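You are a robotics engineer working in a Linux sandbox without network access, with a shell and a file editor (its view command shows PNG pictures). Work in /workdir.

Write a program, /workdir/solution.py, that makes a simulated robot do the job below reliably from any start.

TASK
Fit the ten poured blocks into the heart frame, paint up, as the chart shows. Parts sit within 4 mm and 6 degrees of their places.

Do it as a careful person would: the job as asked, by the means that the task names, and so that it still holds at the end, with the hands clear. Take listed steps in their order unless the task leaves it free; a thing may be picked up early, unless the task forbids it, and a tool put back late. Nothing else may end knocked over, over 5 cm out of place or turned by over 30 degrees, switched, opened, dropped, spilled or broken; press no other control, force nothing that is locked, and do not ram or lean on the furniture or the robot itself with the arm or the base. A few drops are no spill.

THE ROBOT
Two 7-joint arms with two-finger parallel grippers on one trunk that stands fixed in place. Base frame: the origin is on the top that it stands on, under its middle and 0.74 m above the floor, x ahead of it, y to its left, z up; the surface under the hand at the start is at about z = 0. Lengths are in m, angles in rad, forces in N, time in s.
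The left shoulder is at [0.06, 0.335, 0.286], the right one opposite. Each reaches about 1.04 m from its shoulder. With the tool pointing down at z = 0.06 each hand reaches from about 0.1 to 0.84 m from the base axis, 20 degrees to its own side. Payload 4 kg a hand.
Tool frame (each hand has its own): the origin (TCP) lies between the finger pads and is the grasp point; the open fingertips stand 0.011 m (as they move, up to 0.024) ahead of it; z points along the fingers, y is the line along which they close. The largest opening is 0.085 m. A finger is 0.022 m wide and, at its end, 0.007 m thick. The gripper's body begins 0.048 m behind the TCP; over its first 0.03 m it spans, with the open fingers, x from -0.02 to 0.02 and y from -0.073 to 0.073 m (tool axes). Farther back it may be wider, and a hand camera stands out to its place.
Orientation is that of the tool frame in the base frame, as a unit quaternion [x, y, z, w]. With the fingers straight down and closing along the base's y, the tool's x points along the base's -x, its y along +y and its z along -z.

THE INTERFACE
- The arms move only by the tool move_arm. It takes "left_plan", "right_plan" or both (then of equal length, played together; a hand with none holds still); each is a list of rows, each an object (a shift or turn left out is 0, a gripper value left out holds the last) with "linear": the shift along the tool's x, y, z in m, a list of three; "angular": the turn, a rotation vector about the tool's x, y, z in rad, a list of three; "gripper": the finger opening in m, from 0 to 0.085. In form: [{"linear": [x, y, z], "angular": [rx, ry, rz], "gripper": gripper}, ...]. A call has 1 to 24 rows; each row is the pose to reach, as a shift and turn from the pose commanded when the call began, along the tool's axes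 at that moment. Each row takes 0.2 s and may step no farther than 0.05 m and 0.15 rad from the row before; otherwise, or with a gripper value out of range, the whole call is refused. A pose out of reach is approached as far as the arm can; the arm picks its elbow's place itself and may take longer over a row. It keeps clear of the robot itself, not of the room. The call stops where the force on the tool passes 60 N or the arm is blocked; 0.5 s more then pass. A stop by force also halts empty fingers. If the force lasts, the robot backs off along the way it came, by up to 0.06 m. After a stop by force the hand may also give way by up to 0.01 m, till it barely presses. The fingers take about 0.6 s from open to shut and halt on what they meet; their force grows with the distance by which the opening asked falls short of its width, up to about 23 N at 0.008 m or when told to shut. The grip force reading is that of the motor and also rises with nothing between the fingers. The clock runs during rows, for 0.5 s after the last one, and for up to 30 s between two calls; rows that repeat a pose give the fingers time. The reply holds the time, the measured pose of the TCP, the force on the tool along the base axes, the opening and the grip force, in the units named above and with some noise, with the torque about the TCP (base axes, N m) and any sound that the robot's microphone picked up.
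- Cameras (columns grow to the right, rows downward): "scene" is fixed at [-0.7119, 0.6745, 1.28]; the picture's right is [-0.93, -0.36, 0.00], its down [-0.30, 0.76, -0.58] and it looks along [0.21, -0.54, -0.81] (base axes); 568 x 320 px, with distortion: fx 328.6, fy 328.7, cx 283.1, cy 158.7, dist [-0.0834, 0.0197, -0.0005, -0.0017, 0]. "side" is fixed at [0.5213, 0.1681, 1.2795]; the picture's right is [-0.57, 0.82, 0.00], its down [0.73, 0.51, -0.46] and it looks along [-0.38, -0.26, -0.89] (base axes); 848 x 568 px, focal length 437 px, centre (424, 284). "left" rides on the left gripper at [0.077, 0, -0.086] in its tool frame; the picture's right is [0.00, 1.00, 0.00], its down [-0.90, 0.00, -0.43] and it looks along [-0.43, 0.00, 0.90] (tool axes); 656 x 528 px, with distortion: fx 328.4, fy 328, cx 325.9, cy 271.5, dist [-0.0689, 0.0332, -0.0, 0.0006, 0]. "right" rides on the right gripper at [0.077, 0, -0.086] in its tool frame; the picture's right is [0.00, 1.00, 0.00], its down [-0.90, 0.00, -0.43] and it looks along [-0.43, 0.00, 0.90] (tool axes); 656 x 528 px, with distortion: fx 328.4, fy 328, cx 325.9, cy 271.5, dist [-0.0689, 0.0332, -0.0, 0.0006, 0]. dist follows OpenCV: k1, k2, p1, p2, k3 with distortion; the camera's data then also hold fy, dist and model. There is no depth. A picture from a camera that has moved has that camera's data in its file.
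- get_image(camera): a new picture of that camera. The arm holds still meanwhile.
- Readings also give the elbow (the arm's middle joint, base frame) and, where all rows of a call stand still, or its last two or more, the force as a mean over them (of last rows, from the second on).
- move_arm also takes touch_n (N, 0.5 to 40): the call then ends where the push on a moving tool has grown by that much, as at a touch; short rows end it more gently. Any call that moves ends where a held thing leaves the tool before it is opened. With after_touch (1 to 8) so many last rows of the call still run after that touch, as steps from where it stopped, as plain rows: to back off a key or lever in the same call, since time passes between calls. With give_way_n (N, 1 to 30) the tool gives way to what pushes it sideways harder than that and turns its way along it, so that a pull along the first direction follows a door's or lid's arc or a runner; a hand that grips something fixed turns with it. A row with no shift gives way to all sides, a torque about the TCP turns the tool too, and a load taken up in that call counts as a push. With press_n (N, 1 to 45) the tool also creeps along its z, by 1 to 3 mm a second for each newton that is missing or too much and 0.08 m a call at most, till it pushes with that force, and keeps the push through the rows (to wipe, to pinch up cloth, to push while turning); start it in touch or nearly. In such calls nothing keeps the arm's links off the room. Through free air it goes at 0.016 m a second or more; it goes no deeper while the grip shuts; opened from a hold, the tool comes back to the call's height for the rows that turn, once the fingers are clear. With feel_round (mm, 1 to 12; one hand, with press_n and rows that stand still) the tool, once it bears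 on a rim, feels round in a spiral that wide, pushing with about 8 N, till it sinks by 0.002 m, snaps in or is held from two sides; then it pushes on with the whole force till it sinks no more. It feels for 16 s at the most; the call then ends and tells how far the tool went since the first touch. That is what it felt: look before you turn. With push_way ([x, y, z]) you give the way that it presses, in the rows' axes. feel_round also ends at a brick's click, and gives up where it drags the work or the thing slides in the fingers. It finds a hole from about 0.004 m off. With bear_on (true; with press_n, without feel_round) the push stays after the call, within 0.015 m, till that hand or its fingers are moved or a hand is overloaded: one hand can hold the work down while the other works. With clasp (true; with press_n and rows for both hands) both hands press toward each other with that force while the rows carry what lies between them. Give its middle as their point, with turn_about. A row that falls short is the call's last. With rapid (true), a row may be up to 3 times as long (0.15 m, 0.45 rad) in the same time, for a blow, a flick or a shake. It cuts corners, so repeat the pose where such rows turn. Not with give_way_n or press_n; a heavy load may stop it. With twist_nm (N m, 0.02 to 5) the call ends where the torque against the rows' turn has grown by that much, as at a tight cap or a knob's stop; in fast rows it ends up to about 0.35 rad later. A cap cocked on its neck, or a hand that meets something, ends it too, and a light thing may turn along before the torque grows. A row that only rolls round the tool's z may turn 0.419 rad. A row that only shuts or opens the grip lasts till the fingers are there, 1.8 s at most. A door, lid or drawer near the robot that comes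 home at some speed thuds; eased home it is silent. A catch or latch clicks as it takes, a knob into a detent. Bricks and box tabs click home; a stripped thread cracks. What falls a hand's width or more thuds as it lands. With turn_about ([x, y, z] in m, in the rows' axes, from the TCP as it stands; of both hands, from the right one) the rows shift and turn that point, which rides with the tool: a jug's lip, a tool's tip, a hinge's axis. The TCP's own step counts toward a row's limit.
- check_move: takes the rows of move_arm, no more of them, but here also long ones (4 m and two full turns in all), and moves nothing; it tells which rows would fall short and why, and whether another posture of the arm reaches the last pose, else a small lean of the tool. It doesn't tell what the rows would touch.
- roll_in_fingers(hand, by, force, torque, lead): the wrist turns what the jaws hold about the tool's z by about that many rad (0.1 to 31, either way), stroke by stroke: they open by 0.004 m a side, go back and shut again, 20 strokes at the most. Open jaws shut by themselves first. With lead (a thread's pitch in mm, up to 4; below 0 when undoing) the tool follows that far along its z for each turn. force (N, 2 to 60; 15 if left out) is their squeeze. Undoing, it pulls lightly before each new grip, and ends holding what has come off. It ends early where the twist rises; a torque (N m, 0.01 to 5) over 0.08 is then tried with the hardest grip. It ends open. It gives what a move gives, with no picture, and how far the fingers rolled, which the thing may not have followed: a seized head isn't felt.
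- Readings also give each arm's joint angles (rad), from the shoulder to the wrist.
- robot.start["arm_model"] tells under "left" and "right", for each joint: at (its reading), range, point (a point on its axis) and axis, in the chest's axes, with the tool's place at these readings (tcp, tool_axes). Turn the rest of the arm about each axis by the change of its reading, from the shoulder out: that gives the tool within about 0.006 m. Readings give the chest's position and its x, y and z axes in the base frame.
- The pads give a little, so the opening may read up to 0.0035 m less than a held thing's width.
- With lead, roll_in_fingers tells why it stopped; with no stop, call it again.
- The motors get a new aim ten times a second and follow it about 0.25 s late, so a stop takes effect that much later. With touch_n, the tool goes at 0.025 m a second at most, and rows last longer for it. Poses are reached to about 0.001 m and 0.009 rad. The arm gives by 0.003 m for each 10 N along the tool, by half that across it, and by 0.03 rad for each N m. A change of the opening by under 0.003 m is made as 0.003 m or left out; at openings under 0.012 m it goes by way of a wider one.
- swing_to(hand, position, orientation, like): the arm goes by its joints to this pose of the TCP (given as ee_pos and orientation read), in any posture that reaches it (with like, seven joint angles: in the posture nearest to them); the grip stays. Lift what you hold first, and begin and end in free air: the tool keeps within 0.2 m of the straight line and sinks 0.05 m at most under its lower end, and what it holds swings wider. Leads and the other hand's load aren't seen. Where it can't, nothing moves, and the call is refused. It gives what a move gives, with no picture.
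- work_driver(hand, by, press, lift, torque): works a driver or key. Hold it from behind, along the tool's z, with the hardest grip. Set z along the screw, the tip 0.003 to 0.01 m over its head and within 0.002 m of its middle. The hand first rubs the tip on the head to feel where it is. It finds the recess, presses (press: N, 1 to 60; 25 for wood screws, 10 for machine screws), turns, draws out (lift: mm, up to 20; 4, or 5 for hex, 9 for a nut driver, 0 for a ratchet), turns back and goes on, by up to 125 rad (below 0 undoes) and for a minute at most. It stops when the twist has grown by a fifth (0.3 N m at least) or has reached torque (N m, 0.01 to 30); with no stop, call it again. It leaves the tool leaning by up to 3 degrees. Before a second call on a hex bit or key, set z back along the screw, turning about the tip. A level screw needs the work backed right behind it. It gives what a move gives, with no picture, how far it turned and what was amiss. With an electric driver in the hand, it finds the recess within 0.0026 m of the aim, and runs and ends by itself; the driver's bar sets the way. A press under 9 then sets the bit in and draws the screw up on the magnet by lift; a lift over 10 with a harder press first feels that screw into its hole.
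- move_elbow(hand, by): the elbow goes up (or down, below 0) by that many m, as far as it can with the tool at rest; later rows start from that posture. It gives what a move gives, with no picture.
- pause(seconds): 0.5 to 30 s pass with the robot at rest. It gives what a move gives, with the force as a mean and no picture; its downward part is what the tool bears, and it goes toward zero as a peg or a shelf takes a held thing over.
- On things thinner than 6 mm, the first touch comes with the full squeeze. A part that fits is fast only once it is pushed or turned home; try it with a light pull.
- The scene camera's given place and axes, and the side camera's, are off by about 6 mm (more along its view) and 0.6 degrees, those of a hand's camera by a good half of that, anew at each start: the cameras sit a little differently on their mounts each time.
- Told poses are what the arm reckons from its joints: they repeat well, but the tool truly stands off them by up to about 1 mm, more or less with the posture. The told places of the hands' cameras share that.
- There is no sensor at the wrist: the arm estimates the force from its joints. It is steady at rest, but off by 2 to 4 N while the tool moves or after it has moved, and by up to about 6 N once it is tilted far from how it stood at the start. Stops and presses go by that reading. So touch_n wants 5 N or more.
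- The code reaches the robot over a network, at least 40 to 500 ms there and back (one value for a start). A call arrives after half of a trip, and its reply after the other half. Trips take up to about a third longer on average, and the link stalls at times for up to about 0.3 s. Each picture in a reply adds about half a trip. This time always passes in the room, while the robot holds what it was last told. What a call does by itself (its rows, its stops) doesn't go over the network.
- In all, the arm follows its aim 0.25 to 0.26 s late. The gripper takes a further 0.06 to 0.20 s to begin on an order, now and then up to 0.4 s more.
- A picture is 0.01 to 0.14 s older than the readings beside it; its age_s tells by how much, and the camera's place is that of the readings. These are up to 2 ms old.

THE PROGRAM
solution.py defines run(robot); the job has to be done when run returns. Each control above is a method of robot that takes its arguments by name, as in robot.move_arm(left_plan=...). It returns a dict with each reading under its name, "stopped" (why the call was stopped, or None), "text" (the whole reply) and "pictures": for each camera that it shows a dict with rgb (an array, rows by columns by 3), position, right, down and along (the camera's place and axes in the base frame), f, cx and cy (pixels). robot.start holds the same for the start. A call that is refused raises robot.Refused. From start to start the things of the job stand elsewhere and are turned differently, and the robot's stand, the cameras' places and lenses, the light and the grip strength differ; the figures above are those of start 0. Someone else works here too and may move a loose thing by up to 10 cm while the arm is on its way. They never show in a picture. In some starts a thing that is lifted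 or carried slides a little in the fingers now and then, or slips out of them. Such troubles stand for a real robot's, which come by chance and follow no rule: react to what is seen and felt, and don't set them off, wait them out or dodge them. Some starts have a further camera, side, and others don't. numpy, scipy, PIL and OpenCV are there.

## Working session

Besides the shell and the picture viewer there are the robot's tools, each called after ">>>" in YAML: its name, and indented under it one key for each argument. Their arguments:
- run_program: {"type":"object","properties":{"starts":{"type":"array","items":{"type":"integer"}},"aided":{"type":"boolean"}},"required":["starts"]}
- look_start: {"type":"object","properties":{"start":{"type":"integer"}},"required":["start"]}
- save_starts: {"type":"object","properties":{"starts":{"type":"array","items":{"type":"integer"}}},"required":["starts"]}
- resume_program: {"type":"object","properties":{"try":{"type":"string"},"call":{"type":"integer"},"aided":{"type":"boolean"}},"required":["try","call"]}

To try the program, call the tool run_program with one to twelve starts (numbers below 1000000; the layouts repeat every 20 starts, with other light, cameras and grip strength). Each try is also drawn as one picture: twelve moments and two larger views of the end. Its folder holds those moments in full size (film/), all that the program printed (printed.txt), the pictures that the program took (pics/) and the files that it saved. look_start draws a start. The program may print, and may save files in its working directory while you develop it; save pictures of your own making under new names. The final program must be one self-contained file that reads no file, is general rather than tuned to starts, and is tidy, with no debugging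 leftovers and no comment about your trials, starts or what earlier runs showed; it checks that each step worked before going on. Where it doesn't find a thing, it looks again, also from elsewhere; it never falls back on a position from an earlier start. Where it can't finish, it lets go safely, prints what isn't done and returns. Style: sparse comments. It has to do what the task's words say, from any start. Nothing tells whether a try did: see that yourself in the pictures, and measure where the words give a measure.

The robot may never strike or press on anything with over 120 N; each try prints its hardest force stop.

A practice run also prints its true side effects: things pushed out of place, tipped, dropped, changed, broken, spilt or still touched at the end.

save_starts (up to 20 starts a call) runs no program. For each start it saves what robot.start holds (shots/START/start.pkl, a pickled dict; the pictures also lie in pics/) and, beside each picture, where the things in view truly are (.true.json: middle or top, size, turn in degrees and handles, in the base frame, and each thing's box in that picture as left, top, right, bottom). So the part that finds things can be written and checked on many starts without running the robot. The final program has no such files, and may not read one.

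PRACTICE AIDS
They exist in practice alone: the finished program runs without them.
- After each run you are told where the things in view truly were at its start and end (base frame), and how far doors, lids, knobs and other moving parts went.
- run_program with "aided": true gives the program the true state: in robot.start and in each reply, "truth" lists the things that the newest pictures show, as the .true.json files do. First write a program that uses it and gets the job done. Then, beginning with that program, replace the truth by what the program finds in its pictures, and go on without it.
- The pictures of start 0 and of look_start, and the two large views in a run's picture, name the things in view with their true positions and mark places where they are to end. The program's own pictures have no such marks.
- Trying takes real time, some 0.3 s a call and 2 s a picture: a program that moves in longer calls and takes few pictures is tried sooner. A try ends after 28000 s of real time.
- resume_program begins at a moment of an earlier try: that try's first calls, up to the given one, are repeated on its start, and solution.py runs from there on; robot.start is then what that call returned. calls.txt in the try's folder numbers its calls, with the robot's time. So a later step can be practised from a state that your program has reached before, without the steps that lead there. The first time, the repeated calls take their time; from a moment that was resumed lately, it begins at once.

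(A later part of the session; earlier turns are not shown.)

```bash
cd /workdir && cat dev/p4_scene.py
```

```text
TOLERANCE = 3.5 * MM, np.radians(5)
WORK_RADIUS = 0.53  # farther from the frame, things belong to other work
# How far a block's pose may stray from the one expected: three shifts and three turns.
FLAT = np.array([0.005, 0.005, 0.0001, 0.002, 0.002, 0.1])
LEVEL = np.array([0.005, 0.005, 0.0004, 0.004, 0.004, 0.1])
ANY_TILT = np.array([0.01, 0.01, 0.01, 0.15, 0.15, 0.2])
GRIPPED = np.array([0.001, 0.003, 0.0001, 0.002, 0.002, 0.02])
SLID = np.array([0.001, 0.002, 0.004, 0.15, 0.005, 0.02])


def post(x, y, radius, height):
    angles = np.arange(16) * np.pi / 8
    ring = [x, y] + radius * np.c_[np.cos(angles), np.sin(angles)]
    return np.vstack([at_z(ring, z) for z in np.arange(height, 0, -0.015)] + [[x, y, height]])


def frame_surface(step):
    """Points on the frame's pale top, and on its bare wood."""
    plate = within(FRAME_OUTLINE, step)
    hollow = outside(OPENING, plate) < 0
    top = at_z(np.vstack([plate[~hollow], along(OPENING, step / 2)[0]]), 0)
    return top, np.vstack([at_z(plate[hollow], -RECESS), wall(OPENING, RECESS, step)[0], wall(FRAME_OUTLINE, FRAME_TOP, step)[0]])


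class Scene:
    """Where the things are, as far as the pictures have shown."""
    FRAME_SHELL = np.vstack(frame_surface(6 * MM))

    def __init__(self, shoulders):
        self.blocks = [Block(*piece) for piece in PIECES]
        self.frame = self.chart = self.search = self.held = None
        self.frame_seen = False
        self.measured = set()
        self.strangers = []
        self.fixed = self.stands = np.vstack([post(0, 0, 0.05, 0.13)] + [post(x, y, 0.05, z) for x, y, z in shoulders])

    def set_chart(self, chart):
        self.chart = chart
        card = apply(chart, grid(*[np.linspace(*span, 24) for span in CHART_CARD]).reshape(-1, 2))
        back = apply(pose(yaw=yaw_of(chart)), [0, 1, 0])
        behind = card + back * (CHART_DEPTH - (card @ back - (card @ back).min()))[:, None] * (1 - card[:, 2:] / card[:, 2].max())
        self.chart_shell = np.vstack([card, behind, (card + behind) / 2])
        self.fixed = np.vstack([self.stands, self.chart_shell])

    def standing(self, but=None):
        return [b for b in self.blocks if b.pose is not None and b is not but and b is not self.held]

    def in_frame(self, but=None):
        return [b for b in self.standing(but) if self.on_frame(b.pose[:3, 3])]

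    def on_frame(self, point):
        return self.frame is not None and (np.abs(apply(inv(self.frame), point)[:2]) < FRAME_HALF).all()

    def lose(self, block):
        if block.pose is not None:
            block.pose, block.last_seen = None, apply(block.pose, block.centre)

    def level(self, block):
        """Whether the block stands paint up, on the table or in the recess."""
        return block.pose is not None and self.resting(block, block.pose) is not block.pose

    def placed(self, block):
        if not self.level(block) or block is self.held:
            return False
        off = inv(self.frame @ block.home) @ block.pose
        middle = (block.outline.min(0) + block.outline.max(0)) / 2
        shift = apply(off, middle)[:2] - middle
        return norm(shift) < TOLERANCE[0] and abs(yaw_of(off)) < TOLERANCE[1]

    def obstacles(self, but=None):
        points = [self.fixed] + [apply(b.pose, b.shell) for b in self.standing(but)]
        points += [post(*spot[:2], 0.035, spot[2] + 0.015) for spot in self.strangers]
        return np.vstack(points + ([] if self.frame is None else [apply(self.frame, self.FRAME_SHELL)]))

    def mask(self, view, block=None):
        """Where the picture is not hidden by the hand or by blocks that reach higher than this one."""
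        level = FRAME_TOP if block is None else block.pose[2, 3] + 3 * MM
        others = [b for b in self.blocks if b.pose is not None and b is not block and b.pose[2, 3] > level]
        solids = [b.corners(b.pose, min(b.height, b.pose[2, 3] - level + 3 * MM)) for b in others]
        solids += [b.corners(b.pose) for b in self.standing(block) if not self.level(b)]
        return view.hide(view.free, solids)

    def observe(self, view, calibrated):
        self.measured = set()
        self.track_frame(view, calibrated)
        for block in self.standing() if calibrated else []:
            self.track_block(view, block)
        known = self.standing()
        if self.search is not None:
            self.find_blocks(view)
        for block in self.standing() if calibrated else []:
            if block not in known:
                self.track_block(view, block)

    def track_frame(self, view, calibrated):
        loose = 1.0 if calibrated else 6.0
        fit = None
        if self.frame is not None:
            mask = self.mask(view)
            fit = fit_frame(view, self.frame, mask, loose, not calibrated)
            if fit.seen < 0.2:
                self.frame_seen = False
                return
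        if fit is None or fit.score < 0.6:
            solids = [b.corners(inv(self.frame) @ b.pose, b.height - RECESS) for b in self.in_frame()]
            free = view.hide(view.free, [self.held.corners(self.held.pose)] if self.held else [])
            fit = search_frame(view, free, solids, loose)
        self.frame_seen = fit is not None and fit.spread[:2].max() < 1.5 * MM * loose
        if self.frame_seen:
            for block in self.in_frame():
                block.pose = fit.pose @ inv(self.frame) @ block.pose
            self.frame = fit.pose

    def resting(self, block, T):
        """The pose with its height and tilt set right, if the block stands on the table or in the recess."""
        if self.on_frame(T[:3, 3]):
            level = self.frame @ levelled(inv(self.frame) @ T, block.height - RECESS)
        else:
            level = levelled(T, block.height)
        return level if tilt_of(T) < 0.4 and np.abs(apply(inv(level) @ T, block.outline)[:, 2]).max() < 5.5 * MM else T

    def track_block(self, view, block):
        framed = self.on_frame(block.pose[:3, 3])
        near = view.pixel_size(block.pose) < 0.9 * MM
        if tilt_of(block.pose) > 0.6 or framed and not (self.frame_seen and near):
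            return
        mask = self.mask(view, block)
        fit = fit_paint(view, block, self.resting(block, block.pose), FLAT if framed else LEVEL, mask)
        if near and fit.score < 0.96 and fit.seen > 0.7:
            free = fit_paint(view, block, block.pose, ANY_TILT, mask)
            if free.score > fit.score + 0.04 and self.resting(block, free.pose) is free.pose:
                fit = free
        if fit.score > 0.8 and fit.seen > 0.5:
            block.pose = fit.pose
            if near:
                self.measured.add(block)
        elif fit.score < 0.55 and fit.seen > 0.8 and near and self.level(block):
            maybe_covered = framed and (self.held or any(b.pose is None for b in self.blocks))
            if not maybe_covered:
                self.lose(block)

    def unknown_spots(self, view, bare=False):
        """The places of the painted things in the picture that are not known; with bare, of the wooden ones."""
        solids = [b.corners(b.pose) for b in self.blocks if b.pose is not None] + [self.chart_shell]
        if bare:
            solids.append(apply(self.frame, self.FRAME_SHELL))
            found = tone(cv2.GaussianBlur(view.rgb, (0, 0), 1.5), view.cast()) > 0.6
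        else:
            found = view.redness() > 0.5
        found = cv2.morphologyEx(found * view.hide(view.free, solids, 9), cv2.MORPH_OPEN, np.ones((2 + 5 * bare,) * 2))
        size = max(int(0.012 * view.f[0] / view.pose[2, 3]), 3)
        count, labels = cv2.connectedComponents(cv2.dilate(found, cv2.getStructuringElement(cv2.MORPH_ELLIPSE, (size, size))))
        spots = []
        for label in range(1, count):
            pixels = np.argwhere((labels == label) & (found > 0))[:, ::-1]
            points = view.on_level(pixels, MEDIUM)
            spot = (points.min(0) + points.max(0)) / 2
            area = len(pixels) * (view.pixel_size(pose(spot)) / MM) ** 2
            if (600 < area < 7000 if bare else area > 120) and -0.045 < spot[0] < 0.72 and abs(spot[1]) < 0.72:
                spots.append(spot)
        return spots

    def find_blocks(self, view):
        for spot in self.unknown_spots(view):
            missing = [b for b in self.blocks if b.pose is None]
            if missing:
                self.identify(view, view.project(spot), missing)
        missing = [b for b in self.blocks if b.pose is None]
        spots = self.unknown_spots(view) if missing else []
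        if any(b.last_seen is not None for b in missing):
            spots += [s for s in self.unknown_spots(view, True) if all(norm(s - spot) > 0.05 for spot in spots)]
        unseen = [s for s in self.strangers if not view.sample(view.project(post(*s[:2], 0.02, s[2])[None]), view.free).all()]
        known = [b.pose[:3, 3] for b in self.standing()] + spots
        self.strangers = spots + [s for s in unseen if missing and all(norm((s - k)[:2]) > 0.04 for k in known)]

    def identify(self, view, pixel, missing):
        floor = FRAME_TOP - RECESS / 2 if self.on_frame(view.on_level(pixel, MEDIUM + FRAME_TOP)) else 0
        guesses = []
        for height in {b.height for b in missing}:
            spot = view.on_level(pixel, floor + height)
            guesses += self.search.guesses(view, spot, [b for b in missing if b.height == height])
        guesses.sort(key=lambda guess: -guess[0])
        sigma = ANY_TILT if floor else LEVEL * 4
        fits = [(fit_paint(view, block, T, sigma, view.free), block) for _, block, T in guesses[:5]]
        fit, block = max(fits, key=lambda pair: pair[0].score * (pair[0].seen > 0.7))
        if fit.score > 0.88 and fit.seen > 0.7:
            block.pose = self.resting(block, fit.pose)

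    def surfaces(self, spot):
        """Close-set points on the known things round a spot, and their tones."""
        top, wood = (apply(self.frame, points) for points in frame_surface(0.7 * MM))
        parts = [(top, np.zeros(len(top))), (wood, np.full(len(wood), WOOD))]
        for block in self.standing():
            if norm((block.pose[:3, 3] - spot)[:2]) < 0.25:
                points, _, tones = skin(block, 0.7 * MM)
                parts.append((apply(block.pose, points), tones))
        return [np.concatenate(column) for column in zip(*parts)]

    def find_fallen(self, views, spot, wanted):
        """Fits the missing blocks, whichever way up, to what is unknown round the spot."""
        while wanted.pose is None:
            search = SolidSearch(views, spot, *self.surfaces(spot))
            missing = [wanted] + [b for b in self.blocks if b.pose is None and b is not wanted][:2]
            score, T, block = max(((*search.fit(b), b) for b in missing), key=lambda fit: fit[0])
            if score < 0.13:
                return
            block.pose = self.resting(block, T)
            self.strangers = [s for s in self.strangers if norm((s - apply(T, block.centre))[:2]) > 0.06]

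    def gaps(self, block, offsets):
        """The least gap round a block that is set into the frame at these offsets from its place."""
        places = block.home[:2, 3] + offsets[:, None]
        gaps = [-outside(OPENING, block.rim + places), outside(block.outline, OPENING - places)]
        for other in self.in_frame(block):
            outline = apply(inv(self.frame) @ other.pose, other.outline)[:, :2]
            if outside(outline, block.rim + block.home[:2, 3]).min() < 0.015:
                gaps += [outside(outline, block.rim + places), outside(block.outline, outline - places)]
        return np.hstack(gaps).min(1)

    def best_offset(self, block, span, merit):
        best = np.zeros(2)
        for step, count in ((span / 6, 6), (span / 24, 4)):
            offsets = best + grid(*[np.arange(-count, count + 1) * step] * 2).reshape(-1, 2)
            gaps = self.gaps(block, offsets)
            k = merit(offsets, gaps).argmax()
            best = offsets[k]
        return best, gaps[k]

    def entry(self, block):
        """The offset at which a block has most room to go in, and that room."""
        return self.best_offset(block, 6 * MM, lambda offsets, gaps: np.minimum(gaps, 3 * MM) - 0.08 * norm(offsets, axis=1))

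    def seat(self, block):
        """The offset at which a block leaves most room for those still to come."""
        later = [b for b in self.blocks if b.strip == block.strip and b is not block and not self.placed(b)]
        away = np.sign(sum(np.sign(block.home[1, 3] - b.home[1, 3]) for b in later))
        push = np.array([np.sign(block.strip), 0.6 * away])

        def merit(offsets, gaps):
            distance = norm(offsets, axis=1)
            return (offsets @ push - 0.15 * distance + 6 * np.minimum(gaps - 0.15 * MM, 0)
                    - 3 * np.maximum(distance - 2.3 * MM, 0))

        return self.best_offset(block, 3 * MM, merit)[0]
```

```bash
cd /workdir && sed -n 1,340p dev/p5_job.py
```

```text
GRIP_DEPTH, SPARE, HOVER = 9 * MM, 21 * MM, 45 * MM
LEANS = (0, 0.25, -0.25, 0.45, -0.45, 0.65, -0.65, 0.85, -0.85)
DEPTHS = np.array([13, 9, 5.5, 3]) * MM
LOOKOUTS = np.array([(0.33, -0.12), (0.33, 0.15), (0.42, 0.42), (0.14, 0.6), (0.14, 0.08), (0.14, -0.08), (0.42, -0.42),
                     (0.14, -0.6)])
Grasp = namedtuple("Grasp", "cost arm stance width opening held")
# A block's pose as it is let go, the one in which it comes to rest, and the fingers' opening for that.
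Landing = namedtuple("Landing", "risk release rest opening")


def hand_gap(stance, opening, points):
    """The least gap between the hand and these points or the table."""
    tool = tool_at(stance)
    boxes = np.vstack([finger_boxes(opening), BODY_BOXES])
    local = apply(inv(tool), points)
    near = (norm(local[:, :2], axis=1) < 0.14) & (local[:, 2] < 0.06)
    lowest = tool[2, 3] + np.minimum(boxes[:, 0] * tool[2, :3], boxes[:, 1] * tool[2, :3]).sum(1).min()
    return min(box_gap(boxes, local[near]), lowest)


def load_gap(block, T, points):
    """The least gap between a carried block's box and these points."""
    box = np.array([[[*block.outline.min(0), -block.height], [*block.outline.max(0), 0]]])
    local = apply(inv(T), points)
    return box_gap(box, local[norm(local, axis=1) < 0.12])


def landing_on(face, block, held, width):
    """How to let a held block go so that it settles on this face, tipping over if need be."""
    normal = block.normals[face]
    axis = np.cross(normal, held[2, :3])
    axis /= norm(axis) + 1e-12
    tilts = list(itertools.takewhile(lambda t: block.face_toward(turned(normal, axis, t)) == face, np.arange(0, 1.2, 0.04)))
    options = []
    for tilt in tilts:
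        down = turned(normal, axis, tilt)
        slant = np.arccos(np.clip(down @ held[2, :3], -1, 1))
        if slant > 1.13:
            continue
        T = block.set_on(down)
        tool = T @ inv(held)
        opening = width + (8 * MM if abs(tool[2, 1]) > 0.15 else SPARE)
        drop = max(2 * MM - hand_gap(stance_of(tool), opening, np.zeros((0, 3))), 0)
        margin = tilts[-1] - tilt - drop / 0.02
        if margin > 0.08 and drop < 7 * MM:
            corners = block.corners(T)
            pivot = pose(corners[corners[:, 2].argmin()])
            rest = pivot @ from_twist(np.r_[0, 0, 0, T[:3, :3] @ axis * tilt]) @ inv(pivot) @ T
            risk = 3 * tilt + 25 * max(0.3 - margin, 0) + 6 * max(slant - 0.8, 0) + 200 * drop
            options.append(Landing(risk, lifted(T, drop), lifted(rest, -block.corners(rest)[:, 2].min()), opening))
            if tilt == 0 and drop == 0 and slant < 0.8:
                break
    return min(options, key=lambda landing: landing.risk, default=None)


class Job:
    def __init__(self, robot):
        self.arms = [Arm(robot, "left"), Arm(robot, "right")]
        self.scene = Scene([arm.shoulder for arm in self.arms])
        self.arm = None
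        self.held, self.held_seen, self.width = None, False, WIDTH

    # Moving and looking

    def route(self, arm, start, goal, opening, load=None):
        """Stances that lead clear of all things from start to goal; load is (block, its pose in the tool)."""
        points = self.scene.obstacles(load and load[0])
        lowest = min(start[2], goal[2])
        for rise, bulge in sorted(itertools.product((0, 0.015, 0.03, 0.06, 0.12, 0.2, 0.28), (0, -0.07, 0.07, -0.14)),
                                  key=lambda way: 3 * way[0] + abs(way[1])):
            arc = arm.arc(start, goal, bulge)
            arc[:, 2] = np.maximum(arc[:, 2], lowest + rise)
            if any(arm.spare_reach(stance) < 0 for stance in arc[1:-1]) and (bulge or rise):
                continue
            way = [start, *arc, goal]
            if all(hand_gap(stance, opening, points) > 0.012
                   and (not load or load_gap(load[0], tool_at(stance) @ load[1], points) > 0.005)
                   for stance in in_steps(list(arc), 0.02, 0.2)):
                return [s for s, before in zip(way[1:], way) if norm(s - before) > 1e-6] or [goal]
        return None

    def travel(self, arm, goal, opening=None):
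        load = (self.scene.held, self.held) if self.scene.held and arm is self.arm else None
        way = self.route(arm, arm.stance, goal, max(arm.opening, opening or 0), load)
        if way is None:
            raise Setback("there is no clear way")
        if not arm.follow(way, 0.03 if load else 0.045, opening):
            raise Setback("the move was cut short")

    def park(self, arm):
        spot = arm.upright(np.array([0.24, 0.56 * arm.side, 0.36]), 0)
        if norm(arm.stance[:3] - spot[:3]) > 0.03:
            arm.straighten()
            self.travel(arm, arm.upright(spot[:3], np.clip(arm.winding(arm.stance), -2, 2)))

    def use(self, arm):
        for other in self.arms:
            if other is not arm:
                self.park(other)
        self.arm = arm
        if not self.scene.held:
            arm.straighten()

    def look(self, arm):
        view = arm.view()
        if self.scene.held and arm is self.arm:
            self.measure_held(view)
        self.scene.observe(view, arm.calibrated)
        return view

    def nearest_arm(self, point):
        return min(self.arms, key=lambda a: norm(a.upright(point, 0)[:3] - point) - 0.05 * (a is self.arm)
                   + 0.02 * a.strain(a.upright(point, 0)))

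    def look_at(self, point, height, winding=None, arm=None, aside=0.0):
        """Takes a picture from above the point; aside moves the camera outward, for a slanting view."""
        point = np.r_[point[:2], height]
        arm = arm or self.nearest_arm(point)
        self.use(arm)
        winding = np.clip(arm.winding(arm.stance), -2.2, 2.2) if winding is None else winding
        points = self.scene.obstacles(self.scene.held)
        for rise, turn in itertools.product((0, 0.06, 0.14, 0.24), (0, 1, -1)):
            wound = np.clip(winding + turn, -2.5, 2.5)
            stance = arm.upright(point + [0, 0, rise] + aside * tool_at(arm.upright(point, wound))[:3, 0], wound)
            if hand_gap(stance, arm.opening, points) > 0.025:
                break
        self.travel(arm, stance)
        return self.look(arm)

    # Finding the things

    def survey(self):
        """Reads the chart, then finds the frame and the blocks in pictures from high up."""
        views = []
        for arm in self.arms:
            for x, lean in ((0.34, -0.5), (0.28, 0.2)):
                stance = arm.unwound(np.array([x, 0.245 * arm.side, 0.4, 0.15 * arm.side, lean, 0]))
                arm.follow([raised(arm.stance, max(0.33 - arm.stance[2], 0)), stance], 0.045, 0.085)
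                views.append(arm.view())
        self.read_chart(views)
        self.scene.search = PaintSearch(self.scene.blocks)
        for view in views:
            self.scene.observe(view, False)

    def read_chart(self, views):
        scene = self.scene
        for attempt in range(6):
            score, chart = max((search_chart(view) for view in views), key=lambda found: found[0])
            arm = self.arms[int(chart[1, 3] < 0) ^ (attempt // 2 % 2)]
            self.use(arm)
            if score > 0.15:
                scene.set_chart(chart)
                yaw = yaw_of(chart) + np.pi / 2
                spot = apply(pose(chart[:3, 3], yaw), [-0.065, 0, 0.165 + 0.02 * (attempt % 2)])
                self.travel(arm, arm.unwound(np.r_[spot, yaw, -0.55, 0]))
            else:
                arm.follow([arm.unwound(np.array([0.3, 0.3 * arm.side * (attempt % 2), 0.42, 0.3 * arm.side, -0.6, 0]))])
            views = [arm.view()]
            fit = max((fit_chart(views[0], T, scene.blocks) for T in (chart, search_chart(views[0])[1])),
                      key=lambda fit: fit.score)
            if fit.score > 0.8 and fit.seen > 0.93:
                scene.set_chart(fit.pose)
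                read_paint(views[0], fit.pose, scene.blocks)
                return
        raise Setback("the chart could not be read")

    def find_frame(self, arm=None):
        """Looks where the frame was last, and then, with an empty hand, over the whole table."""
        scene = self.scene
        looks = [] if scene.frame is None else [(scene.frame[:3, 3], height, None, arm) for height in (0.19, 0.3)]
        for look in looks + ([] if scene.held else [(spot, 0.3, 0.0) for spot in LOOKOUTS]):
            self.look_at(*look)
            if scene.frame_seen:
                return
        raise Setback("the frame is not to be seen")

    def examine(self, block, spot, turn):
        """Looks at a spot from all round, for a block that may have fallen over."""
        arm = self.nearest_arm(np.r_[spot[:2], 0.16])
        self.use(arm)
        if not arm.calibrated:
            self.calibrate(arm)
        arm.grip(0.085)
        views = []
        for winding in np.array([2.1, 0.5, -1.0, -2.5]) * turn:
            if block.pose is None:
                views.append(self.look_at(spot, 0.165, winding, arm, 0.05))
        if block.pose is None:
            self.scene.find_fallen(views, spot, block)

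    def searches(self, block):
        """The steps of a search: where the block was last, then at unknown things, then everywhere."""
        scene = self.scene
        last = self.arm.stance[:3] if block.last_seen is None else block.last_seen

        def unknown(radius):
            spots = [s for s in scene.strangers if norm(s - last) < radius and norm(s - scene.frame[:3, 3]) < WORK_RADIUS]
            return sorted(spots, key=lambda spot: norm(spot - last))

        if block.last_seen is not None:
            yield partial(self.look_at, last, 0.2)
            yield partial(self.examine, block, (unknown(0.22) + [last])[0], 1)
        yield from (partial(self.look_at, spot, 0.17) for spot in unknown(2)[:6])
        yield from (partial(self.look_at, spot, 0.3, 0.0) for spot in LOOKOUTS)
        for spot in [last] * (block.last_seen is not None) + unknown(2)[:4]:
            yield partial(self.examine, block, spot, -1)

    def find_block(self, block):
        for search in self.searches(block):
            with suppress(Setback):
                search()
            if block.pose is not None:
                return
        raise Setback("the block is nowhere to be seen")

    def calibrate(self, arm):
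        """Finds how the arm's camera sits, by looking at the frame from three sides."""
        scene = self.scene
        for attempt in range(3):
            sightings = []
            start = (1.9 - 0.4 * attempt) * np.sign(arm.winding(arm.stance) + 1e-6)
            for height, winding in ((0.22, start), (0.15, 0), (0.19, -start)):
                view = self.look_at(scene.frame[:3, 3], height + 0.025 * attempt, winding, arm)
                fit = max((fit_frame(view, scene.frame, scene.mask(view), 10, rough) for rough in (False, True)),
                          key=lambda fit: fit.score)
                if fit.score > 0.7 - 0.05 * attempt and fit.seen > 0.4:
                    sightings.append((view.tool, inv(view.pose) @ fit.pose))
                    mount, error = fit_mount(arm.told_mount, sightings)
                    if error < 0.8 * MM:
                        arm.mount, arm.calibrated = mount, len(sightings) == 3
            if arm.calibrated:
                self.look(arm)
                return
            self.find_frame()
        raise Setback("the camera could not be calibrated")

    # Choosing a grasp

    def cost_at(self, arm, stance, opening, points, needed):
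        strain = arm.strain(stance)
        if np.isinf(strain):
            return strain
        gap = hand_gap(stance, opening, points)
        return strain + 150 * max(needed + 0.006 - gap, 0) if gap > needed else np.inf

    def grasps(self, block, T, axes=(0,), leans=(0,), shifts=(0,), depths=(GRIP_DEPTH,)):
        """The ways to take a block that lies at T, best first."""
        points = self.scene.obstacles(block)
        points = points[norm(points - T[:3, 3], axis=1) < 0.42]
        found = {}
        for axis, lean, shift, depth in itertools.product([a for a in axes if abs(T[2, a]) < 0.75], leans, shifts, depths):
            width = block.pinches[axis][0]
            poses = enumerate(block.pinch_poses(T[2, :3], axis, lean, shift, depth))
            for (flip, tool), arm in itertools.product(poses, self.arms):
                stance = arm.unwound(stance_for(T, inv(tool)))
                key = arm, axis, lean, shift, flip
                if key in found or np.isinf(self.cost_at(arm, stance, width, points, 0)):
                    continue
                cost, opening = min((self.cost_at(arm, stance, width + spare, points, 0.5 * MM) + 40 * (SPARE - spare),
                                     width + spare) for spare in (SPARE, 9 * MM))
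                cost += (arm.strain(backed(stance, HOVER)) / 2 + 2 * abs(lean) + 60 * abs(shift) + 300 * max(GRIP_DEPTH - depth, 0)
                         + 0.8 * (arm is not self.arm) + 0.05 * abs(stance[3] - arm.stance[3]))
                if np.isfinite(cost):
                    found[key] = Grasp(cost, arm, stance, width, opening, inv(tool_at(stance)) @ T)
        return sorted(found.values(), key=lambda grasp: grasp.cost)

    def direct_plans(self, block, T):
        """Pairs of a grasp and the stance at which it puts the block in its place, best first."""
        plans = []
        for grasp in self.grasps(block, T) if tilt_of(T) < 0.1 else []:
            goal = grasp.arm.unwound(stance_for(self.scene.frame @ block.home, grasp.held))
            cost = self.cost_at(grasp.arm, goal, WIDTH + SPARE, self.scene.fixed, 0.006) + 0.1 * abs(goal[3] - grasp.stance[3])
            if np.isfinite(cost):
                plans.append((grasp._replace(cost=grasp.cost + cost), goal))
        return sorted(plans, key=lambda plan: plan[0].cost)

    def free_spots(self, arm, block, held, start, landing):
        """The landing, moved to free spots of the table, nearest first and each time turned another way."""
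        scene = self.scene
        points = scene.obstacles(block)
        spots = grid(np.arange(0.14, 0.52, 0.025), scene.frame[1, 3] + np.arange(-0.35, 0.36, 0.025)).reshape(-1, 2)
        radius = norm(np.vstack([block.corners(landing.release), block.corners(landing.rest)])[:, :2], axis=1).max()
        room = cKDTree(points[:, :2]).query(spots)[0] - radius
        for spot in block.awkward_spots[-3:]:
            room[norm(spots - spot, axis=1) < 0.05] = 0
        spots, room = spots[room > 0.012], room[room > 0.012]
        detour = norm(spots - start[:2], axis=1) + 0.5 * norm(spots - scene.frame[:2, 3], axis=1) + 8 * np.maximum(0.04 - room, 0)
        outward = (spots - arm.shoulder[:2]) / norm(spots - arm.shoulder[:2], axis=1)[:, None]
        tool = landing.release @ inv(held)
        turns = wrap(np.arange(8) * np.pi / 4)
        yaws = start[3] + turns - stance_of(tool)[3]
        costs = [detour + 0.03 * abs(turn) + 0.3 * np.abs(outward @ apply(pose(yaw=yaw), tool[:3, 2])[:2] - 0.3 * norm(tool[:2, 2]))
                 for turn, yaw in zip(turns, yaws)]
        offered = set()
        for turn, k in zip(*np.unravel_index(np.argsort(costs, axis=None)[:600], np.shape(costs))):
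            if turn in offered:
                continue
            release, rest = (pose((*spots[k], 0), yaws[turn]) @ T for T in (landing.release, landing.rest))
            if self.cost_at(arm, arm.unwound(stance_for(release, held)), landing.opening, points, 1 * MM) < 1.6:
                if tilt_of(rest) > 0.1 or any(grasp.cost < 2 for grasp, _ in self.direct_plans(block, rest)):
                    offered.add(turn)
                    yield landing._replace(release=release, rest=rest)

    def plans(self, block, aside=False):
        """Grasps with their goals: in the frame if it can be, else paint up on the table, else on a side."""
        T = self.scene.resting(block, block.pose)
        direct = [] if aside else self.direct_plans(block, T)
        for grasp, goal in direct:
            if grasp.cost < 4:
                yield grasp, goal, None
        block.awkward_spots.append(T[:2, 3])
        # From an end face a block can be turned paint up in one go; from the other sides it has to tip.
        effort = {0: 0} | {face: 5 + 3 * abs(block.normals[face, 0]) for face in block.sides if tilt_of(T) > 0.6}
        lying_on = block.face_toward(-T[2, :3])
        options = []
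        for grasp, face in itertools.product(self.grasps(block, T, (0, 2), LEANS, (0, 0.008, -0.008), DEPTHS)[:90], effort):
            landing = landing_on(face, block, grasp.held, grasp.width)
            if landing:
                options.append((grasp.cost + landing.risk + effort[face] + 4 * (0 < face == lying_on), grasp, landing))
        for _, grasp, landing in sorted(options, key=lambda option: option[0])[:30]:
            for spot in itertools.islice(self.free_spots(grasp.arm, block, grasp.held, grasp.stance, landing), 2):
                yield grasp, grasp.arm.unwound(stance_for(spot.release, grasp.held)), spot
        for grasp, goal in direct:
            yield grasp, goal, None

    def carrying(self, stance, block, held):
        """The stance, lifted till the block's foot is above all other blocks."""
        tops = [TALL] + [b.pose[2, 3] for b in self.scene.standing(block)]
        foot = block.corners(tool_at(stance) @ held)[:, 2].min()
        return raised(stance, max(max(tops) + 10 * MM - foot, 0))

    def feasible(self, block, grasp, goal):
        arm = grasp.arm
        hover = backed(grasp.stance, HOVER)
        up, over = (self.carrying(stance, block, grasp.held) for stance in (grasp.stance, goal))
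        there = self.route(arm, arm.stance, hover, max(arm.opening, grasp.opening))
        back = self.route(arm, up, over, grasp.width, (block, grasp.held))
        return bool(there and back) and arm.reaches([*there, grasp.stance, up, *back, goal])
```

```bash
cd /workdir && sed -n 340,640p dev/p5_job.py; cat dev/build.sh dev/tail.py dev/h_toss.py dev/ev.sh
```

```text
        return bool(there and back) and arm.reaches([*there, grasp.stance, up, *back, goal])

    # Handling a block

    def measure_held(self, view):
        """Finds the held block's pose anew, in case it has slid in the fingers."""
        block, tool = self.scene.held, self.arm.tool
        if self.arm.opening < 0.01:
            raise Setback("the block has slipped out of the fingers")
        prior = tool @ self.held
        fit = fit_paint(view, block, prior, GRIPPED, view.free)
        shifted = abs((inv(prior) @ fit.pose)[1, 3]) > 0.6 * MM
        if shifted or fit.score < 0.95:
            starts = [prior @ pose((0, 0, z), roll=roll) for z in (0, -3 * MM, -6 * MM) for roll in (0, -0.2, 0.2)]
            slid = max((fit_paint(view, block, prior, SLID, view.free, start) for start in starts), key=lambda f: f.score)
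            if shifted or slid.score > fit.score + 0.03:
                fit = slid
        self.held_seen = fit.score > 0.75
        if self.held_seen:
            self.held = inv(tool) @ fit.pose
        block.pose = tool @ self.held

    def approach(self, block, grasp):
        """Goes over the block; gives the grasp's stance for the block as it is seen from there."""
        arm, scene, stance = grasp.arm, self.scene, grasp.stance
        level = scene.level(block)
        for _ in range(4):
            self.travel(arm, backed(stance, HOVER), grasp.opening)
            self.look(arm)
            if level and block not in scene.measured:
                scene.lose(block)
                raise Setback("the block is not where it was")
            planned, stance = stance, arm.onward(stance_for(scene.resting(block, block.pose), grasp.held))
            if apart(stance, planned) > 0.02 or hand_gap(stance, grasp.opening, scene.obstacles(block)) < -1 * MM:
                raise Setback("the block has been moved")
            if apart(stance, planned) < 0.01:
                break
        return stance

    def pick(self, block, grasp):
        arm, scene = grasp.arm, self.scene
        stance = self.approach(block, grasp)
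        arm.follow([backed(stance, HOVER - 0.01), stance], 0.005, touch_n=8)
        if apart(arm.stance, stance) > 2.5 * MM:
            scene.lose(block)
            raise Setback("the fingers met something on the way down")
        arm.grip(0.0)
        if abs(arm.opening - grasp.width + 1 * MM) > 3.5 * MM:
            arm.grip(grasp.opening)
            scene.lose(block)
            raise Setback("the fingers did not close on the block's faces")
        block.pose = expected = arm.tool @ grasp.held
        if scene.level(block):
            self.look(arm)
        block.pose = expected if block.pose is None else block.pose
        scene.held, self.held, self.width = block, inv(arm.tool) @ block.pose, grasp.width
        if not arm.follow([self.carrying(arm.stance, block, self.held)], 0.015):
            raise Setback("the lift was cut short")

    def release(self, opening, rest=None):
        """Lets the held block go and draws the fingers off it; rest is where it is to tip to."""
        arm, block = self.arm, self.scene.held
        block.pose = arm.tool @ self.held if rest is None else rest
        arm.grip(opening)
        self.scene.held = None
        arm.follow([backed(arm.stance, distance) for distance in (0.004, 0.012, 0.06)], 0.025 if rest is None else 0.006)
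        if rest is None:
            self.look(arm)
        else:
            arm.follow([raised(arm.stance, 0.07)])
            self.scene.lose(block)

    def set_down(self, block, landing):
        arm = self.arm
        self.travel(arm, self.carrying(arm.unwound(stance_for(landing.release, self.held)), block, self.held))
        self.look(arm)
        if load_gap(block, landing.release, self.scene.obstacles(block)) < 0.003:
            raise Setback("the spot is not free")
        goal = arm.onward(stance_for(landing.release, self.held))
        if arm.follow([raised(goal, 0.008)], 0.005, touch_n=8):
            arm.follow([raised(goal, -1.2 * MM)], 0.0015, touch_n=6)
        self.release(landing.opening, landing.rest if tilt_of(landing.release) > 0.01 else None)

    def aim(self, block, offset, rise=0.0):
        """The stance that brings the held block to this offset from its place."""
        T = self.scene.frame @ pose((*offset, rise)) @ block.home
        return stance_for(levelled(T, T[2, 3]), self.held)

    def line_up(self, block):
        """Brings the block over its way in, as seen with the frame in one picture."""
        arm, scene = self.arm, self.scene
        self.travel(arm, self.carrying(arm.unwound(self.aim(block, scene.entry(block)[0])), block, self.held))
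        for _ in range(7):
            self.look(arm)
            if not scene.frame_seen:
                self.find_frame(arm)
            offset, room = scene.entry(block)
            goal = arm.onward(self.aim(block, offset))
            if room < 0.2 * MM:
                raise Setback("there is no room for the block")
            gap = min(hand_gap(stance, WIDTH, scene.obstacles(block)) for stance in (goal, self.aim(block, (0, 0))))
            if not self.held_seen or abs(goal[4]) > 0.2 or gap < -0.3 * MM:
                raise Setback("the block sits badly in the fingers")
            tops = [FRAME_TOP] + [b.pose[2, 3] for b in scene.in_frame(block) if abs(b.strip - block.strip) < 2]
            hover = raised(goal, max(tops) - (FRAME_TOP - RECESS) + 5 * MM)
            error = np.abs(arm.stance - hover) * [1, 1, 0.05, 0.05, 0.03, 0.02]
            if norm(error) < max(0.4 * room, 0.7 * MM):
                return [hover, goal]
            if norm(error) > 0.012:
                self.travel(arm, self.carrying(arm.unwound(goal), block, self.held))
                continue
            way = [raised(hover, max(arm.stance[2] - hover[2] - 4 * MM, 0)), hover]
            if room > 2.4 * MM and norm(error) < 0.005:
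                return [*way, goal]
            if not arm.follow(way, 0.008):
                raise Setback("the move was cut short")
        raise Setback("the block could not be lined up")

    def insert(self, block):
        arm, scene = self.arm, self.scene
        for _ in range(3):
            *way, goal = self.line_up(block)
            arm.follow([*way, raised(goal, 1.0 * MM)], 0.0028, touch_n=6)
            self.look(arm)
            if scene.frame_seen and arm.stance[2] < self.aim(block, (0, 0))[2] + 4 * MM:
                break
            arm.follow([self.carrying(arm.stance, block, self.held)], 0.008)
        else:
            raise Setback("the block does not go in")
        seat = arm.onward(self.aim(block, scene.seat(block)))
        arm.follow([raised(seat, 0.8 * MM), raised(seat, -0.5 * MM)], 0.0015, touch_n=10)
        self.release(WIDTH + SPARE)
        if not scene.placed(block):
            raise Setback("the block is not in its place")

    def drag(self, block, shift):
        """Presses the shut fingers on a block and draws it along by this shift."""
        scene = self.scene
        T = scene.resting(block, block.pose)
        face = block.face_toward(T[2, :3])
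        touch = apply(T, block.centre) + [0, 0, block.radii[face] / (block.normals[face] @ T[2, :3]) + finger_reach(0)]
        points = scene.obstacles(block)
        options = []
        for arm, turn in itertools.product(self.arms, np.arange(8) * np.pi / 4):
            stance = arm.unwound(np.r_[touch, yaw_of(T) + turn, 0, 0])
            cost = sum(self.cost_at(arm, s, 0, points, 0.5 * MM) for s in (stance, shifted(stance, shift)))
            options.append((cost + 0.8 * (arm is not self.arm) + 0.05 * abs(stance[3] - arm.stance[3]), arm, stance))
        cost, arm, stance = min(options, key=lambda option: option[0])
        if np.isinf(cost):
            raise Setback("the fingers cannot get at the block")
        self.use(arm)
        if not arm.calibrated:
            return self.calibrate(arm)
        self.travel(arm, raised(stance, HOVER), 0.0)
        arm.follow([raised(stance, 0.008)], 0.005, touch_n=8)
        arm.follow([raised(stance, -0.005)], 0.001, touch_n=5)
        arm.follow([shifted(arm.stance, shift)], 0.002, press_n=6)
        arm.follow([raised(arm.stance, dz) for dz in (0.004, 0.06)], 0.025)
        arm.grip(WIDTH + SPARE)
        block.pose = pose(shift) @ T
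        self.look(arm)
        if block not in scene.measured:
            scene.lose(block)

    def free_up(self, block, freeing):
        """Draws a block that cannot be gripped to where it can be, or takes away what hems it in."""
        scene = self.scene
        T = scene.resting(block, block.pose)
        points = scene.obstacles(block)
        points = points[points[:, 2] > block.corners(T)[:, 2].min() + 3 * MM]
        least = min(block.gap(T, points), 0) - 1 * MM
        for length, turn in itertools.product((0.008, 0.014, 0.022, 0.032), np.arange(16) * np.pi / 8):
            shift = apply(pose(yaw=yaw_of(scene.frame) + turn), [length, 0])
            if (all(block.gap(pose(shift * part) @ T, points) > least for part in (0.35, 0.7, 1))
                    and self.grasps(block, pose(0.85 * shift) @ T, (0, 2), (0, 0.45, -0.45), (0,), DEPTHS[1:3])):
                return self.drag(block, shift)
        axis = 0 if abs(T[2, 0]) < 0.75 else 2
        stance = stance_of(T @ next(block.pinch_poses(T[2, :3], axis, 0, 0, GRIP_DEPTH)))
        gaps = {b: hand_gap(stance, block.pinches[axis][0] + SPARE, apply(b.pose, b.shell))
                for b in scene.standing(block) if b not in freeing}
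        if min(gaps.values(), default=1) > 2 * MM:
            raise Setback("no grasp reaches the block")
        self.advance(min(gaps, key=gaps.get), (*freeing, block))

    def make_room(self, block):
        """Draws the neighbour that stands most in the way back to its place, and a little beyond."""
        scene = self.scene
        outline = apply(scene.frame @ block.home, block.rim)
        neighbours = [b for b in scene.in_frame(block) if scene.placed(b)]
        other = min(neighbours, key=lambda b: outside(b.outline, apply(inv(b.pose), outline)[:, :2]).min())
        away = [np.sign(other.strip - block.strip), (other.strip == block.strip) * np.sign(other.home[1, 3] - block.home[1, 3])]
        shift = apply(scene.frame @ other.home, np.multiply(away, 1.8 * MM)) - other.pose[:3, 3]
        self.drag(other, shift * [1, 1, 0])

    def advance(self, block, freeing=()):
        """Takes one step toward having the block in its place, or out of the way of the ones it hems in."""
        scene = self.scene
        if block.pose is None:
            return self.find_block(block)
        if not freeing and all(scene.placed(b) for b in scene.in_frame(block)) and scene.entry(block)[1] < 0.35 * MM:
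            return self.make_room(block)
        for grasp, goal, landing in self.plans(block, bool(freeing)):
            self.use(grasp.arm)
            if not grasp.arm.calibrated:
                return self.calibrate(grasp.arm)
            if self.feasible(block, grasp, goal):
                self.pick(block, grasp)
                return self.set_down(block, landing) if landing else self.insert(block)
        self.free_up(block, freeing)

    def put_aside(self, block):
        arm = self.arm
        arm.follow([self.carrying(arm.stance, block, self.held)], 0.01)
        arm.straighten()
        landing = landing_on(0, block, self.held, self.width)
        for spot in itertools.islice(self.free_spots(arm, block, self.held, arm.stance, landing), 3) if landing else []:
            with suppress(Setback):
                return self.set_down(block, spot)
            if arm.opening < 0.01:
                return
        arm.follow([raised(arm.stance, -block.corners(arm.tool @ self.held)[:, 2].min())], 0.002, touch_n=6)
        self.release(self.width + 8 * MM, arm.tool @ self.held)

    def recover(self):
        """Leaves the hand empty and in free air, with whatever it held lying on the table."""
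        arm, scene = self.arm, self.scene
        if scene.held:
            arm.grip(0.0)
        if scene.held and arm.opening > 0.01:
            self.put_aside(scene.held)
        if scene.held:
            scene.held.pose = arm.tool @ self.held
            scene.lose(scene.held)
            scene.held = None
        arm.follow([backed(arm.stance, 0.02), raised(arm.stance, max(0.15 - arm.stance[2], 0.02))], 0.02)
        arm.grip(WIDTH + SPARE)
        self.look(arm)

    def next_block(self):
        """The chart's order is low, medium, tall; a strip is filled from the lobes down."""
        left = [b for b in self.scene.blocks if not self.scene.placed(b)]
        strays = [b for b in left if b.last_seen is not None and b.pose is None or b in self.scene.in_frame()]
        if strays:
            return max(strays, key=lambda b: np.inf if b.pose is None else b.corners(b.pose)[:, 2].max())
        ready = [b for k, b in enumerate(left) if b.height == left[0].height and all(a.strip != b.strip for a in left[:k])]

        def effort(block):
            plans = [] if block.pose is None else self.direct_plans(block, self.scene.resting(block, block.pose))
            return plans[0][0].cost if plans else 10

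        return min(ready, key=effort, default=None)

    def confirm(self):
        """Measures all blocks anew from above; one that is not seen in its place counts as lost."""
        scene, seen = self.scene, set()
        arm = self.arm if self.arm.calibrated else None
        for winding in (None, 1.6, -1.6):
            self.look_at(scene.frame[:3, 3], 0.17, winding, arm)
            seen |= scene.measured
            if len(seen) == len(scene.blocks):
                break
        for block in set(scene.blocks) - seen:
            scene.lose(block)
        return all(scene.placed(block) for block in scene.blocks)

    def work(self):
        self.survey()
        if self.scene.frame is None:
            self.find_frame()
        steps = Counter()
        while max(steps.values(), default=0) < 20:
            block = self.next_block()
            steps[block] += 1
            try:
                if block is not None:
                    self.advance(block)
                elif self.confirm():
                    return
            except Setback as setback:
                print(f"{block.name if block else 'last check'}: {setback}")
                self.recover()

    def withdraw(self):
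        for arm in self.arms:
            arm.follow([raised(arm.stance, max(0.3 - arm.stance[2], 0))], 0.03)


def run(robot):
    job = Job(robot)
    try:
        job.work()
    except (Setback, robot.Refused) as reason:
        print("Stopped:", reason)
    job.withdraw()
    left = [b.name for b in job.scene.blocks if job.scene.frame is None or not job.scene.placed(b)]
    print("Not done: " + ", ".join(left) if left else "All ten blocks are in their places.")
#!/bin/bash
cd /workdir; cat dev/p[0-9]_*.py > dev/src.py
if [ "$1" = dev ]; then cat dev/src.py dev/tail.py > solution.py; fi
if [ "$1" = dev ] && [ -n "$2" ]; then cat dev/$2.py >> solution.py; fi
if [ "$1" = final ]; then cp dev/src.py solution.py; fi


# ---- dev logging ----
import time as _time, pickle as _pickle, traceback as _tb
np.set_printoptions(linewidth=220, suppress=True, precision=2)
_S = dict(t=0, pic=0, call=0)
import builtins as _b
_LOG = open('log.txt', 'w')
def print(*a, **k): _b.print(*a, file=_LOG, flush=True)
def _tw(T): return to_twist(T) * 1000
def _st(s): return '(%.1f %.1f %.1f | %.3f %.3f %.2f)' % (s[0]*1e3, s[1]*1e3, s[2]*1e3, *s[3:])
_T0 = _time.time()
def _watch():
    if _time.time() - _T0 > 1500 or _S['call'] > 1000: raise RuntimeError('practice watchdog')
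class _Robot:
    def __init__(s, r): s.r = r; s.start = r.start; s.Refused = r.Refused
    def move_arm(s, **k):
        _watch(); o = s.r.move_arm(**k); _S['t'] = o['t']; _S['last'] = o; _S['call'] += 1
        if o['stopped'] or 'short' in o['text'] or 'sound' in o['text'].lower() or 'heard' in o['text'].lower(): print('   STOP', str(o['stopped'])[:75], '|', [l[:80] for l in o['text'].split('\n') if not l.startswith(('left', 'right', 'chest', 't:', 'stopped'))])
        return o
    def move_elbow(s, **k):
        o = s.r.move_elbow(**k); _S['call'] += 1
        print('  elbow', k['hand'], 'dt%.1f' % (o['t'] - _S['t']), np.array(o[k['hand'] + '_joint angles']), o[k['hand'] + '_elbow'], o['stopped']); _S['t'] = o['t']
        return o
    def swing_to(s, **k):
        _S['call'] += 1
        try: o = s.r.swing_to(**k)
        except s.r.Refused as e: print('   swing refused', e); raise
        print('  swing', k['hand'], 'dt%.1f' % (o['t'] - _S['t']), np.array(o[k['hand'] + '_joint angles']), o['stopped']); _S['t'] = o['t']
        return o
    def check_move(s, **k):
        _S['call'] += 1
        try: o = s.r.check_move(**k)
        except s.r.Refused as e: print('   check refused', e); raise
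        if 'fall short' in o['text']: print('   check', o['text'][:330])
        return o
    def get_image(s, **k):
        _watch(); _S['pic'] += 1; _S['call'] += 1
        return s.r.get_image(**k)
_REC = []
def _save(): _pickle.dump(_REC, open('rec.pkl', 'wb'))
def _wrap(cls, name, after=None, before=None):
    f = getattr(cls, name)
    def g(self, *a, **k):
        if before: before(self, *a, **k)
        r = f(self, *a, **k)
        if after: after(self, r, *a, **k)
        return r
    setattr(cls, name, g)
def _follow(a, r, st, *x, **k):
    o = _S['last']
    print('  c%d t%.0f %s ->' % (_S['call'], _S['t'], a.name[0]), _st(st[-1]), 'err', (a.stance - st[-1]) * 1000, 'F', o[a.name + '_ft_force'], 'w%.1f' % (a.opening * 1e3), 'q3567 %.1f %.1f %.1f %.1f' % (a.joints[2], *a.joints[4:]), 'e%.2f' % o[a.name + '_elbow'][2], '' if r else 'FAILED')
_wrap(Arm, 'follow', _follow)
_wrap(Arm, 'grip', lambda a, r, o: print('  c%d grip %.1f -> %.1f' % (_S['call'], o * 1e3, a.opening * 1e3)))
_wrap(Arm, 'view', lambda a, v: _REC.append(dict(arm=a.name, tool=a.tool, mount=a.mount, opening=a.opening, cal=a.calibrated, call=_S['call'], state=_state())))
def _state():
    j = _S['job']; s = j.scene
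    return dict(frame=s.frame, chart=s.chart, poses=[b.pose for b in s.blocks], held=s.held and s.blocks.index(s.held), grip=j.held, strangers=list(s.strangers))
_wrap(Job, '__init__', lambda j, r, robot: _S.update(job=j))
def _obs(s, r, view, cal):
    F = s.frame
    print('  pic%d frame' % _S['pic'], None if F is None else '%s (%.1f %.1f %.1f %.3f)' % (s.frame_seen, *F[:3, 3] * 1e3, yaw_of(F)), 'fit', _S.pop('ff', None), 'missing', [k for k, b in enumerate(s.blocks) if b.pose is None], 'measured', sorted(s.blocks.index(b) for b in s.measured), 'strangers', [(round(x[0], 2), round(x[1], 2)) for x in np.array(s.strangers).tolist()], 'low', _S.pop('low', '')[:90])
_wrap(Scene, 'observe', _obs)
_ff = fit_frame
def fit_frame(*a, **k):
    f = _ff(*a, **k); _S.setdefault('ff', '%.2f/%.2f' % (f.score, f.seen)); return f
_fp = fit_paint
def fit_paint(view, block, *a, **k):
    f = _fp(view, block, *a, **k)
    if f.seen > .4 and f.score < .9: _S['low'] = _S.get('low', '') + ' %d:%.2f/%.2f' % ([p[0] for p in PIECES].index(block.name), f.score, f.seen)
    _S.setdefault('sc', []).append(round(f.score, 2))
    return f
_fm = fit_mount
def fit_mount(told, s):
    m, e = _fm(told, s); print('  mount', len(s), _tw(inv(told) @ m), 'err %.2f' % (e * 1e3)); return m, e
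_fc = fit_chart
def fit_chart(*a):
    f = _fc(*a); print('  chart %.2f/%.2f' % (f.score, f.seen), f.pose[:3, 3] * 1e3); return f
_sc = search_chart
def search_chart(v):
    f = _sc(v); print('  search chart %.2f' % f[0], f[1][:3, 3] * 1e3, '%.2f' % (yaw_of(f[1]) + np.pi / 2)); return f
def _held(j, r, view):
    flip = 1 if j.held[0, 1] < 0 else -1
    print('  held', j.held_seen, _S.pop('sc', [])[:3], _tw(pose((0, 0, -GRIP_DEPTH), flip * np.pi / 2) @ DOWN @ pose((0, 0, -finger_reach(WIDTH))) @ j.held)); _S.pop('low', 0)
_wrap(Job, 'measure_held', _held, lambda *a: _S.update(sc=[]))
_wrap(Job, 'pick', lambda j, *a: _held(j, 0, 0))
_wrap(Job, 'advance', before=lambda j, b, *f: print('== c%d t%.0f block' % (_S['call'], _S['t']), j.scene.blocks.index(b), b.name, None if b.pose is None else b.pose[:3, 3] * 1e3))
_wrap(Job, 'feasible', lambda j, r, b, g, goal: print('  plan', g.arm.name, 'cost %.2f' % g.cost, _st(g.stance), _st(goal), r))
_wrap(Job, 'drag', before=lambda j, b, s: print('  DRAG', j.scene.blocks.index(b), s * 1e3))
_wrap(Job, 'set_down', before=lambda j, b, L: print('  SETDOWN risk %.1f tilt %.2f rest tilt %.2f' % (L.risk, tilt_of(L.release), tilt_of(L.rest)), L.rest[:3, 3] * 1e3))
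def _fallen(s, views, spot, w):
    _REC[-1]['fallen'] = (len(views), spot); print('  FALLEN? pic%d' % _S['pic'], len(views), spot * 1e3); _save()
_wrap(Scene, 'find_fallen', lambda s, r, *a: print('  fallen ->', r, [(k, _tw(b.pose)) for k, b in enumerate(s.blocks) if b.pose is not None and not s.level(b)]), _fallen)
_wrap(SolidSearch, 'fit', lambda s, r, b: print('  solid', b.name, '%.2f' % r[0], apply(r[1], b.centre) * 1e3, 'tilt %.0f' % np.degrees(tilt_of(r[1])), 'low %.1f' % (b.corners(r[1])[:, 2].min() * 1e3)))
_wrap(Job, 'recover', before=lambda j: print('  RECOVER'))
_wrap(Scene, 'entry', lambda s, r, b: print('  entry', r[0] * 1e3, 'room %.2f' % (r[1] * 1e3), 'now', _tw(inv(s.frame @ b.home) @ b.pose)))
_wrap(Scene, 'seat', lambda s, r, b: print('  seat', r * 1e3, 'now', _tw(inv(s.frame @ b.home) @ b.pose)))
def _offs(j, *a):
    s = j.scene
    print('  in frame:', ' '.join('%d(%.1f %.1f %.1f %.1f°)' % (s.blocks.index(b), *(o := inv(s.frame @ b.home) @ b.pose)[:3, 3] * 1e3, np.degrees(yaw_of(o))) for b in s.in_frame()))
_wrap(Job, 'release', _offs); _wrap(Job, 'confirm', _offs)
_wrap(Job, 'survey', lambda j, r: _pickle.dump([b.paint for b in j.scene.blocks], open('paint.pkl', 'wb')))
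_run = run
#HARNESS
def run(robot):
    t = _time.time(); c = _time.process_time()
    try: _run(_Robot(robot))
    except Exception: print(_tb.format_exc())
    _save()
    _b.print(''.join(l[:110].rstrip() + '\n' for l in open('log.txt') if not l.startswith((' ', '==')))[-700:], end='')
    _b.print('robot time %.0f real %.0f cpu %.0f pics %d' % (_S['t'], _time.time() - t, _time.process_time() - c, _S['pic']))

_H = {}
_insert, _landing_on = Job.insert, landing_on
def _rng(job):
    if 'rng' not in _H:
        _H['rng'] = rng = np.random.default_rng(int(abs(job.arms[0].told_mount[0, 3]) * 1e7 + job.arms[0].shoulder[0] * 1e5 + abs(job.scene.chart[1, 3]) * 1e5))
        _H['todo'] = set(rng.choice(10, 4, replace=False).tolist()); _H['flip'] = rng.random() < .6
    return _H['rng']
def _toss(job, block):
    """practice only: lets a block fall, to exercise the recovery"""
    scene, arm, rng = job.scene, job.arm, _rng(job)
    k = scene.blocks.index(block)
    if k not in _H['todo']: return _insert(job, block)
    _H['todo'].discard(k)
    for _ in range(40):
        st = arm.unwound(job.aim(block, rng.uniform(-.022, .022, 2)))
        xy = (tool_at(st) @ job.held)[:2, 3]; kind = rng.random()
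        st[3] += rng.uniform(-.4, .4)
        if kind > .35: st[4], st[5] = rng.uniform(-.6, .6), rng.choice([-1, 1]) * rng.uniform(.4, .9)
        st = job.carrying(raised(st, -.03), block, job.held); st[:2] += xy - (tool_at(st) @ job.held)[:2, 3]
        way = job.route(arm, arm.stance, st, .06, (block, job.held))
        if job.cost_at(arm, st, .06, scene.obstacles(block), .012) < .8 and way and arm.reaches(way): break
    else: return _insert(job, block)
    job.travel(arm, st); print('TOSS', k, _st(st))
    arm.grip(.06); arm.follow([backed(arm.stance, .04)]); arm.grip(0.0)
    raise Setback('tossed')
Job.insert = _toss
_set_down = Job.set_down
def _flip(job, block, landing):
    if _H.get('flip') and job.width != WIDTH:
        L = landing_on(1, block, job.held, job.width)
        for spot in itertools.islice(job.free_spots(job.arm, block, job.held, job.arm.stance, L), 3) if L else []:
            goal = job.arm.unwound(stance_for(spot.release, job.held))
            way = job.route(job.arm, job.arm.stance, job.carrying(goal, block, job.held), .04, (block, job.held))
            if way and job.arm.reaches([*way, goal]):
                _H['flip'] = False; print('FLIP'); return _set_down(job, block, spot)
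    return _set_down(job, block, landing)
Job.set_down = _flip
#!/bin/bash
grep -n "^[a-zA-Z=]\|SETDOWN\|DRAG\|solid\|FALLEN\|swing" runs/$1/log.txt | awk '{k=$0; sub(/^[0-9]+:(== c[0-9]+ t[0-9]+)?/,"",k); sub(/\[.*/,"",k); if(k!=p && !(k==pp && n++>3))print; pp=p; p=k}' | cut -c1-${3:-125} | tail -${2:-40}
```

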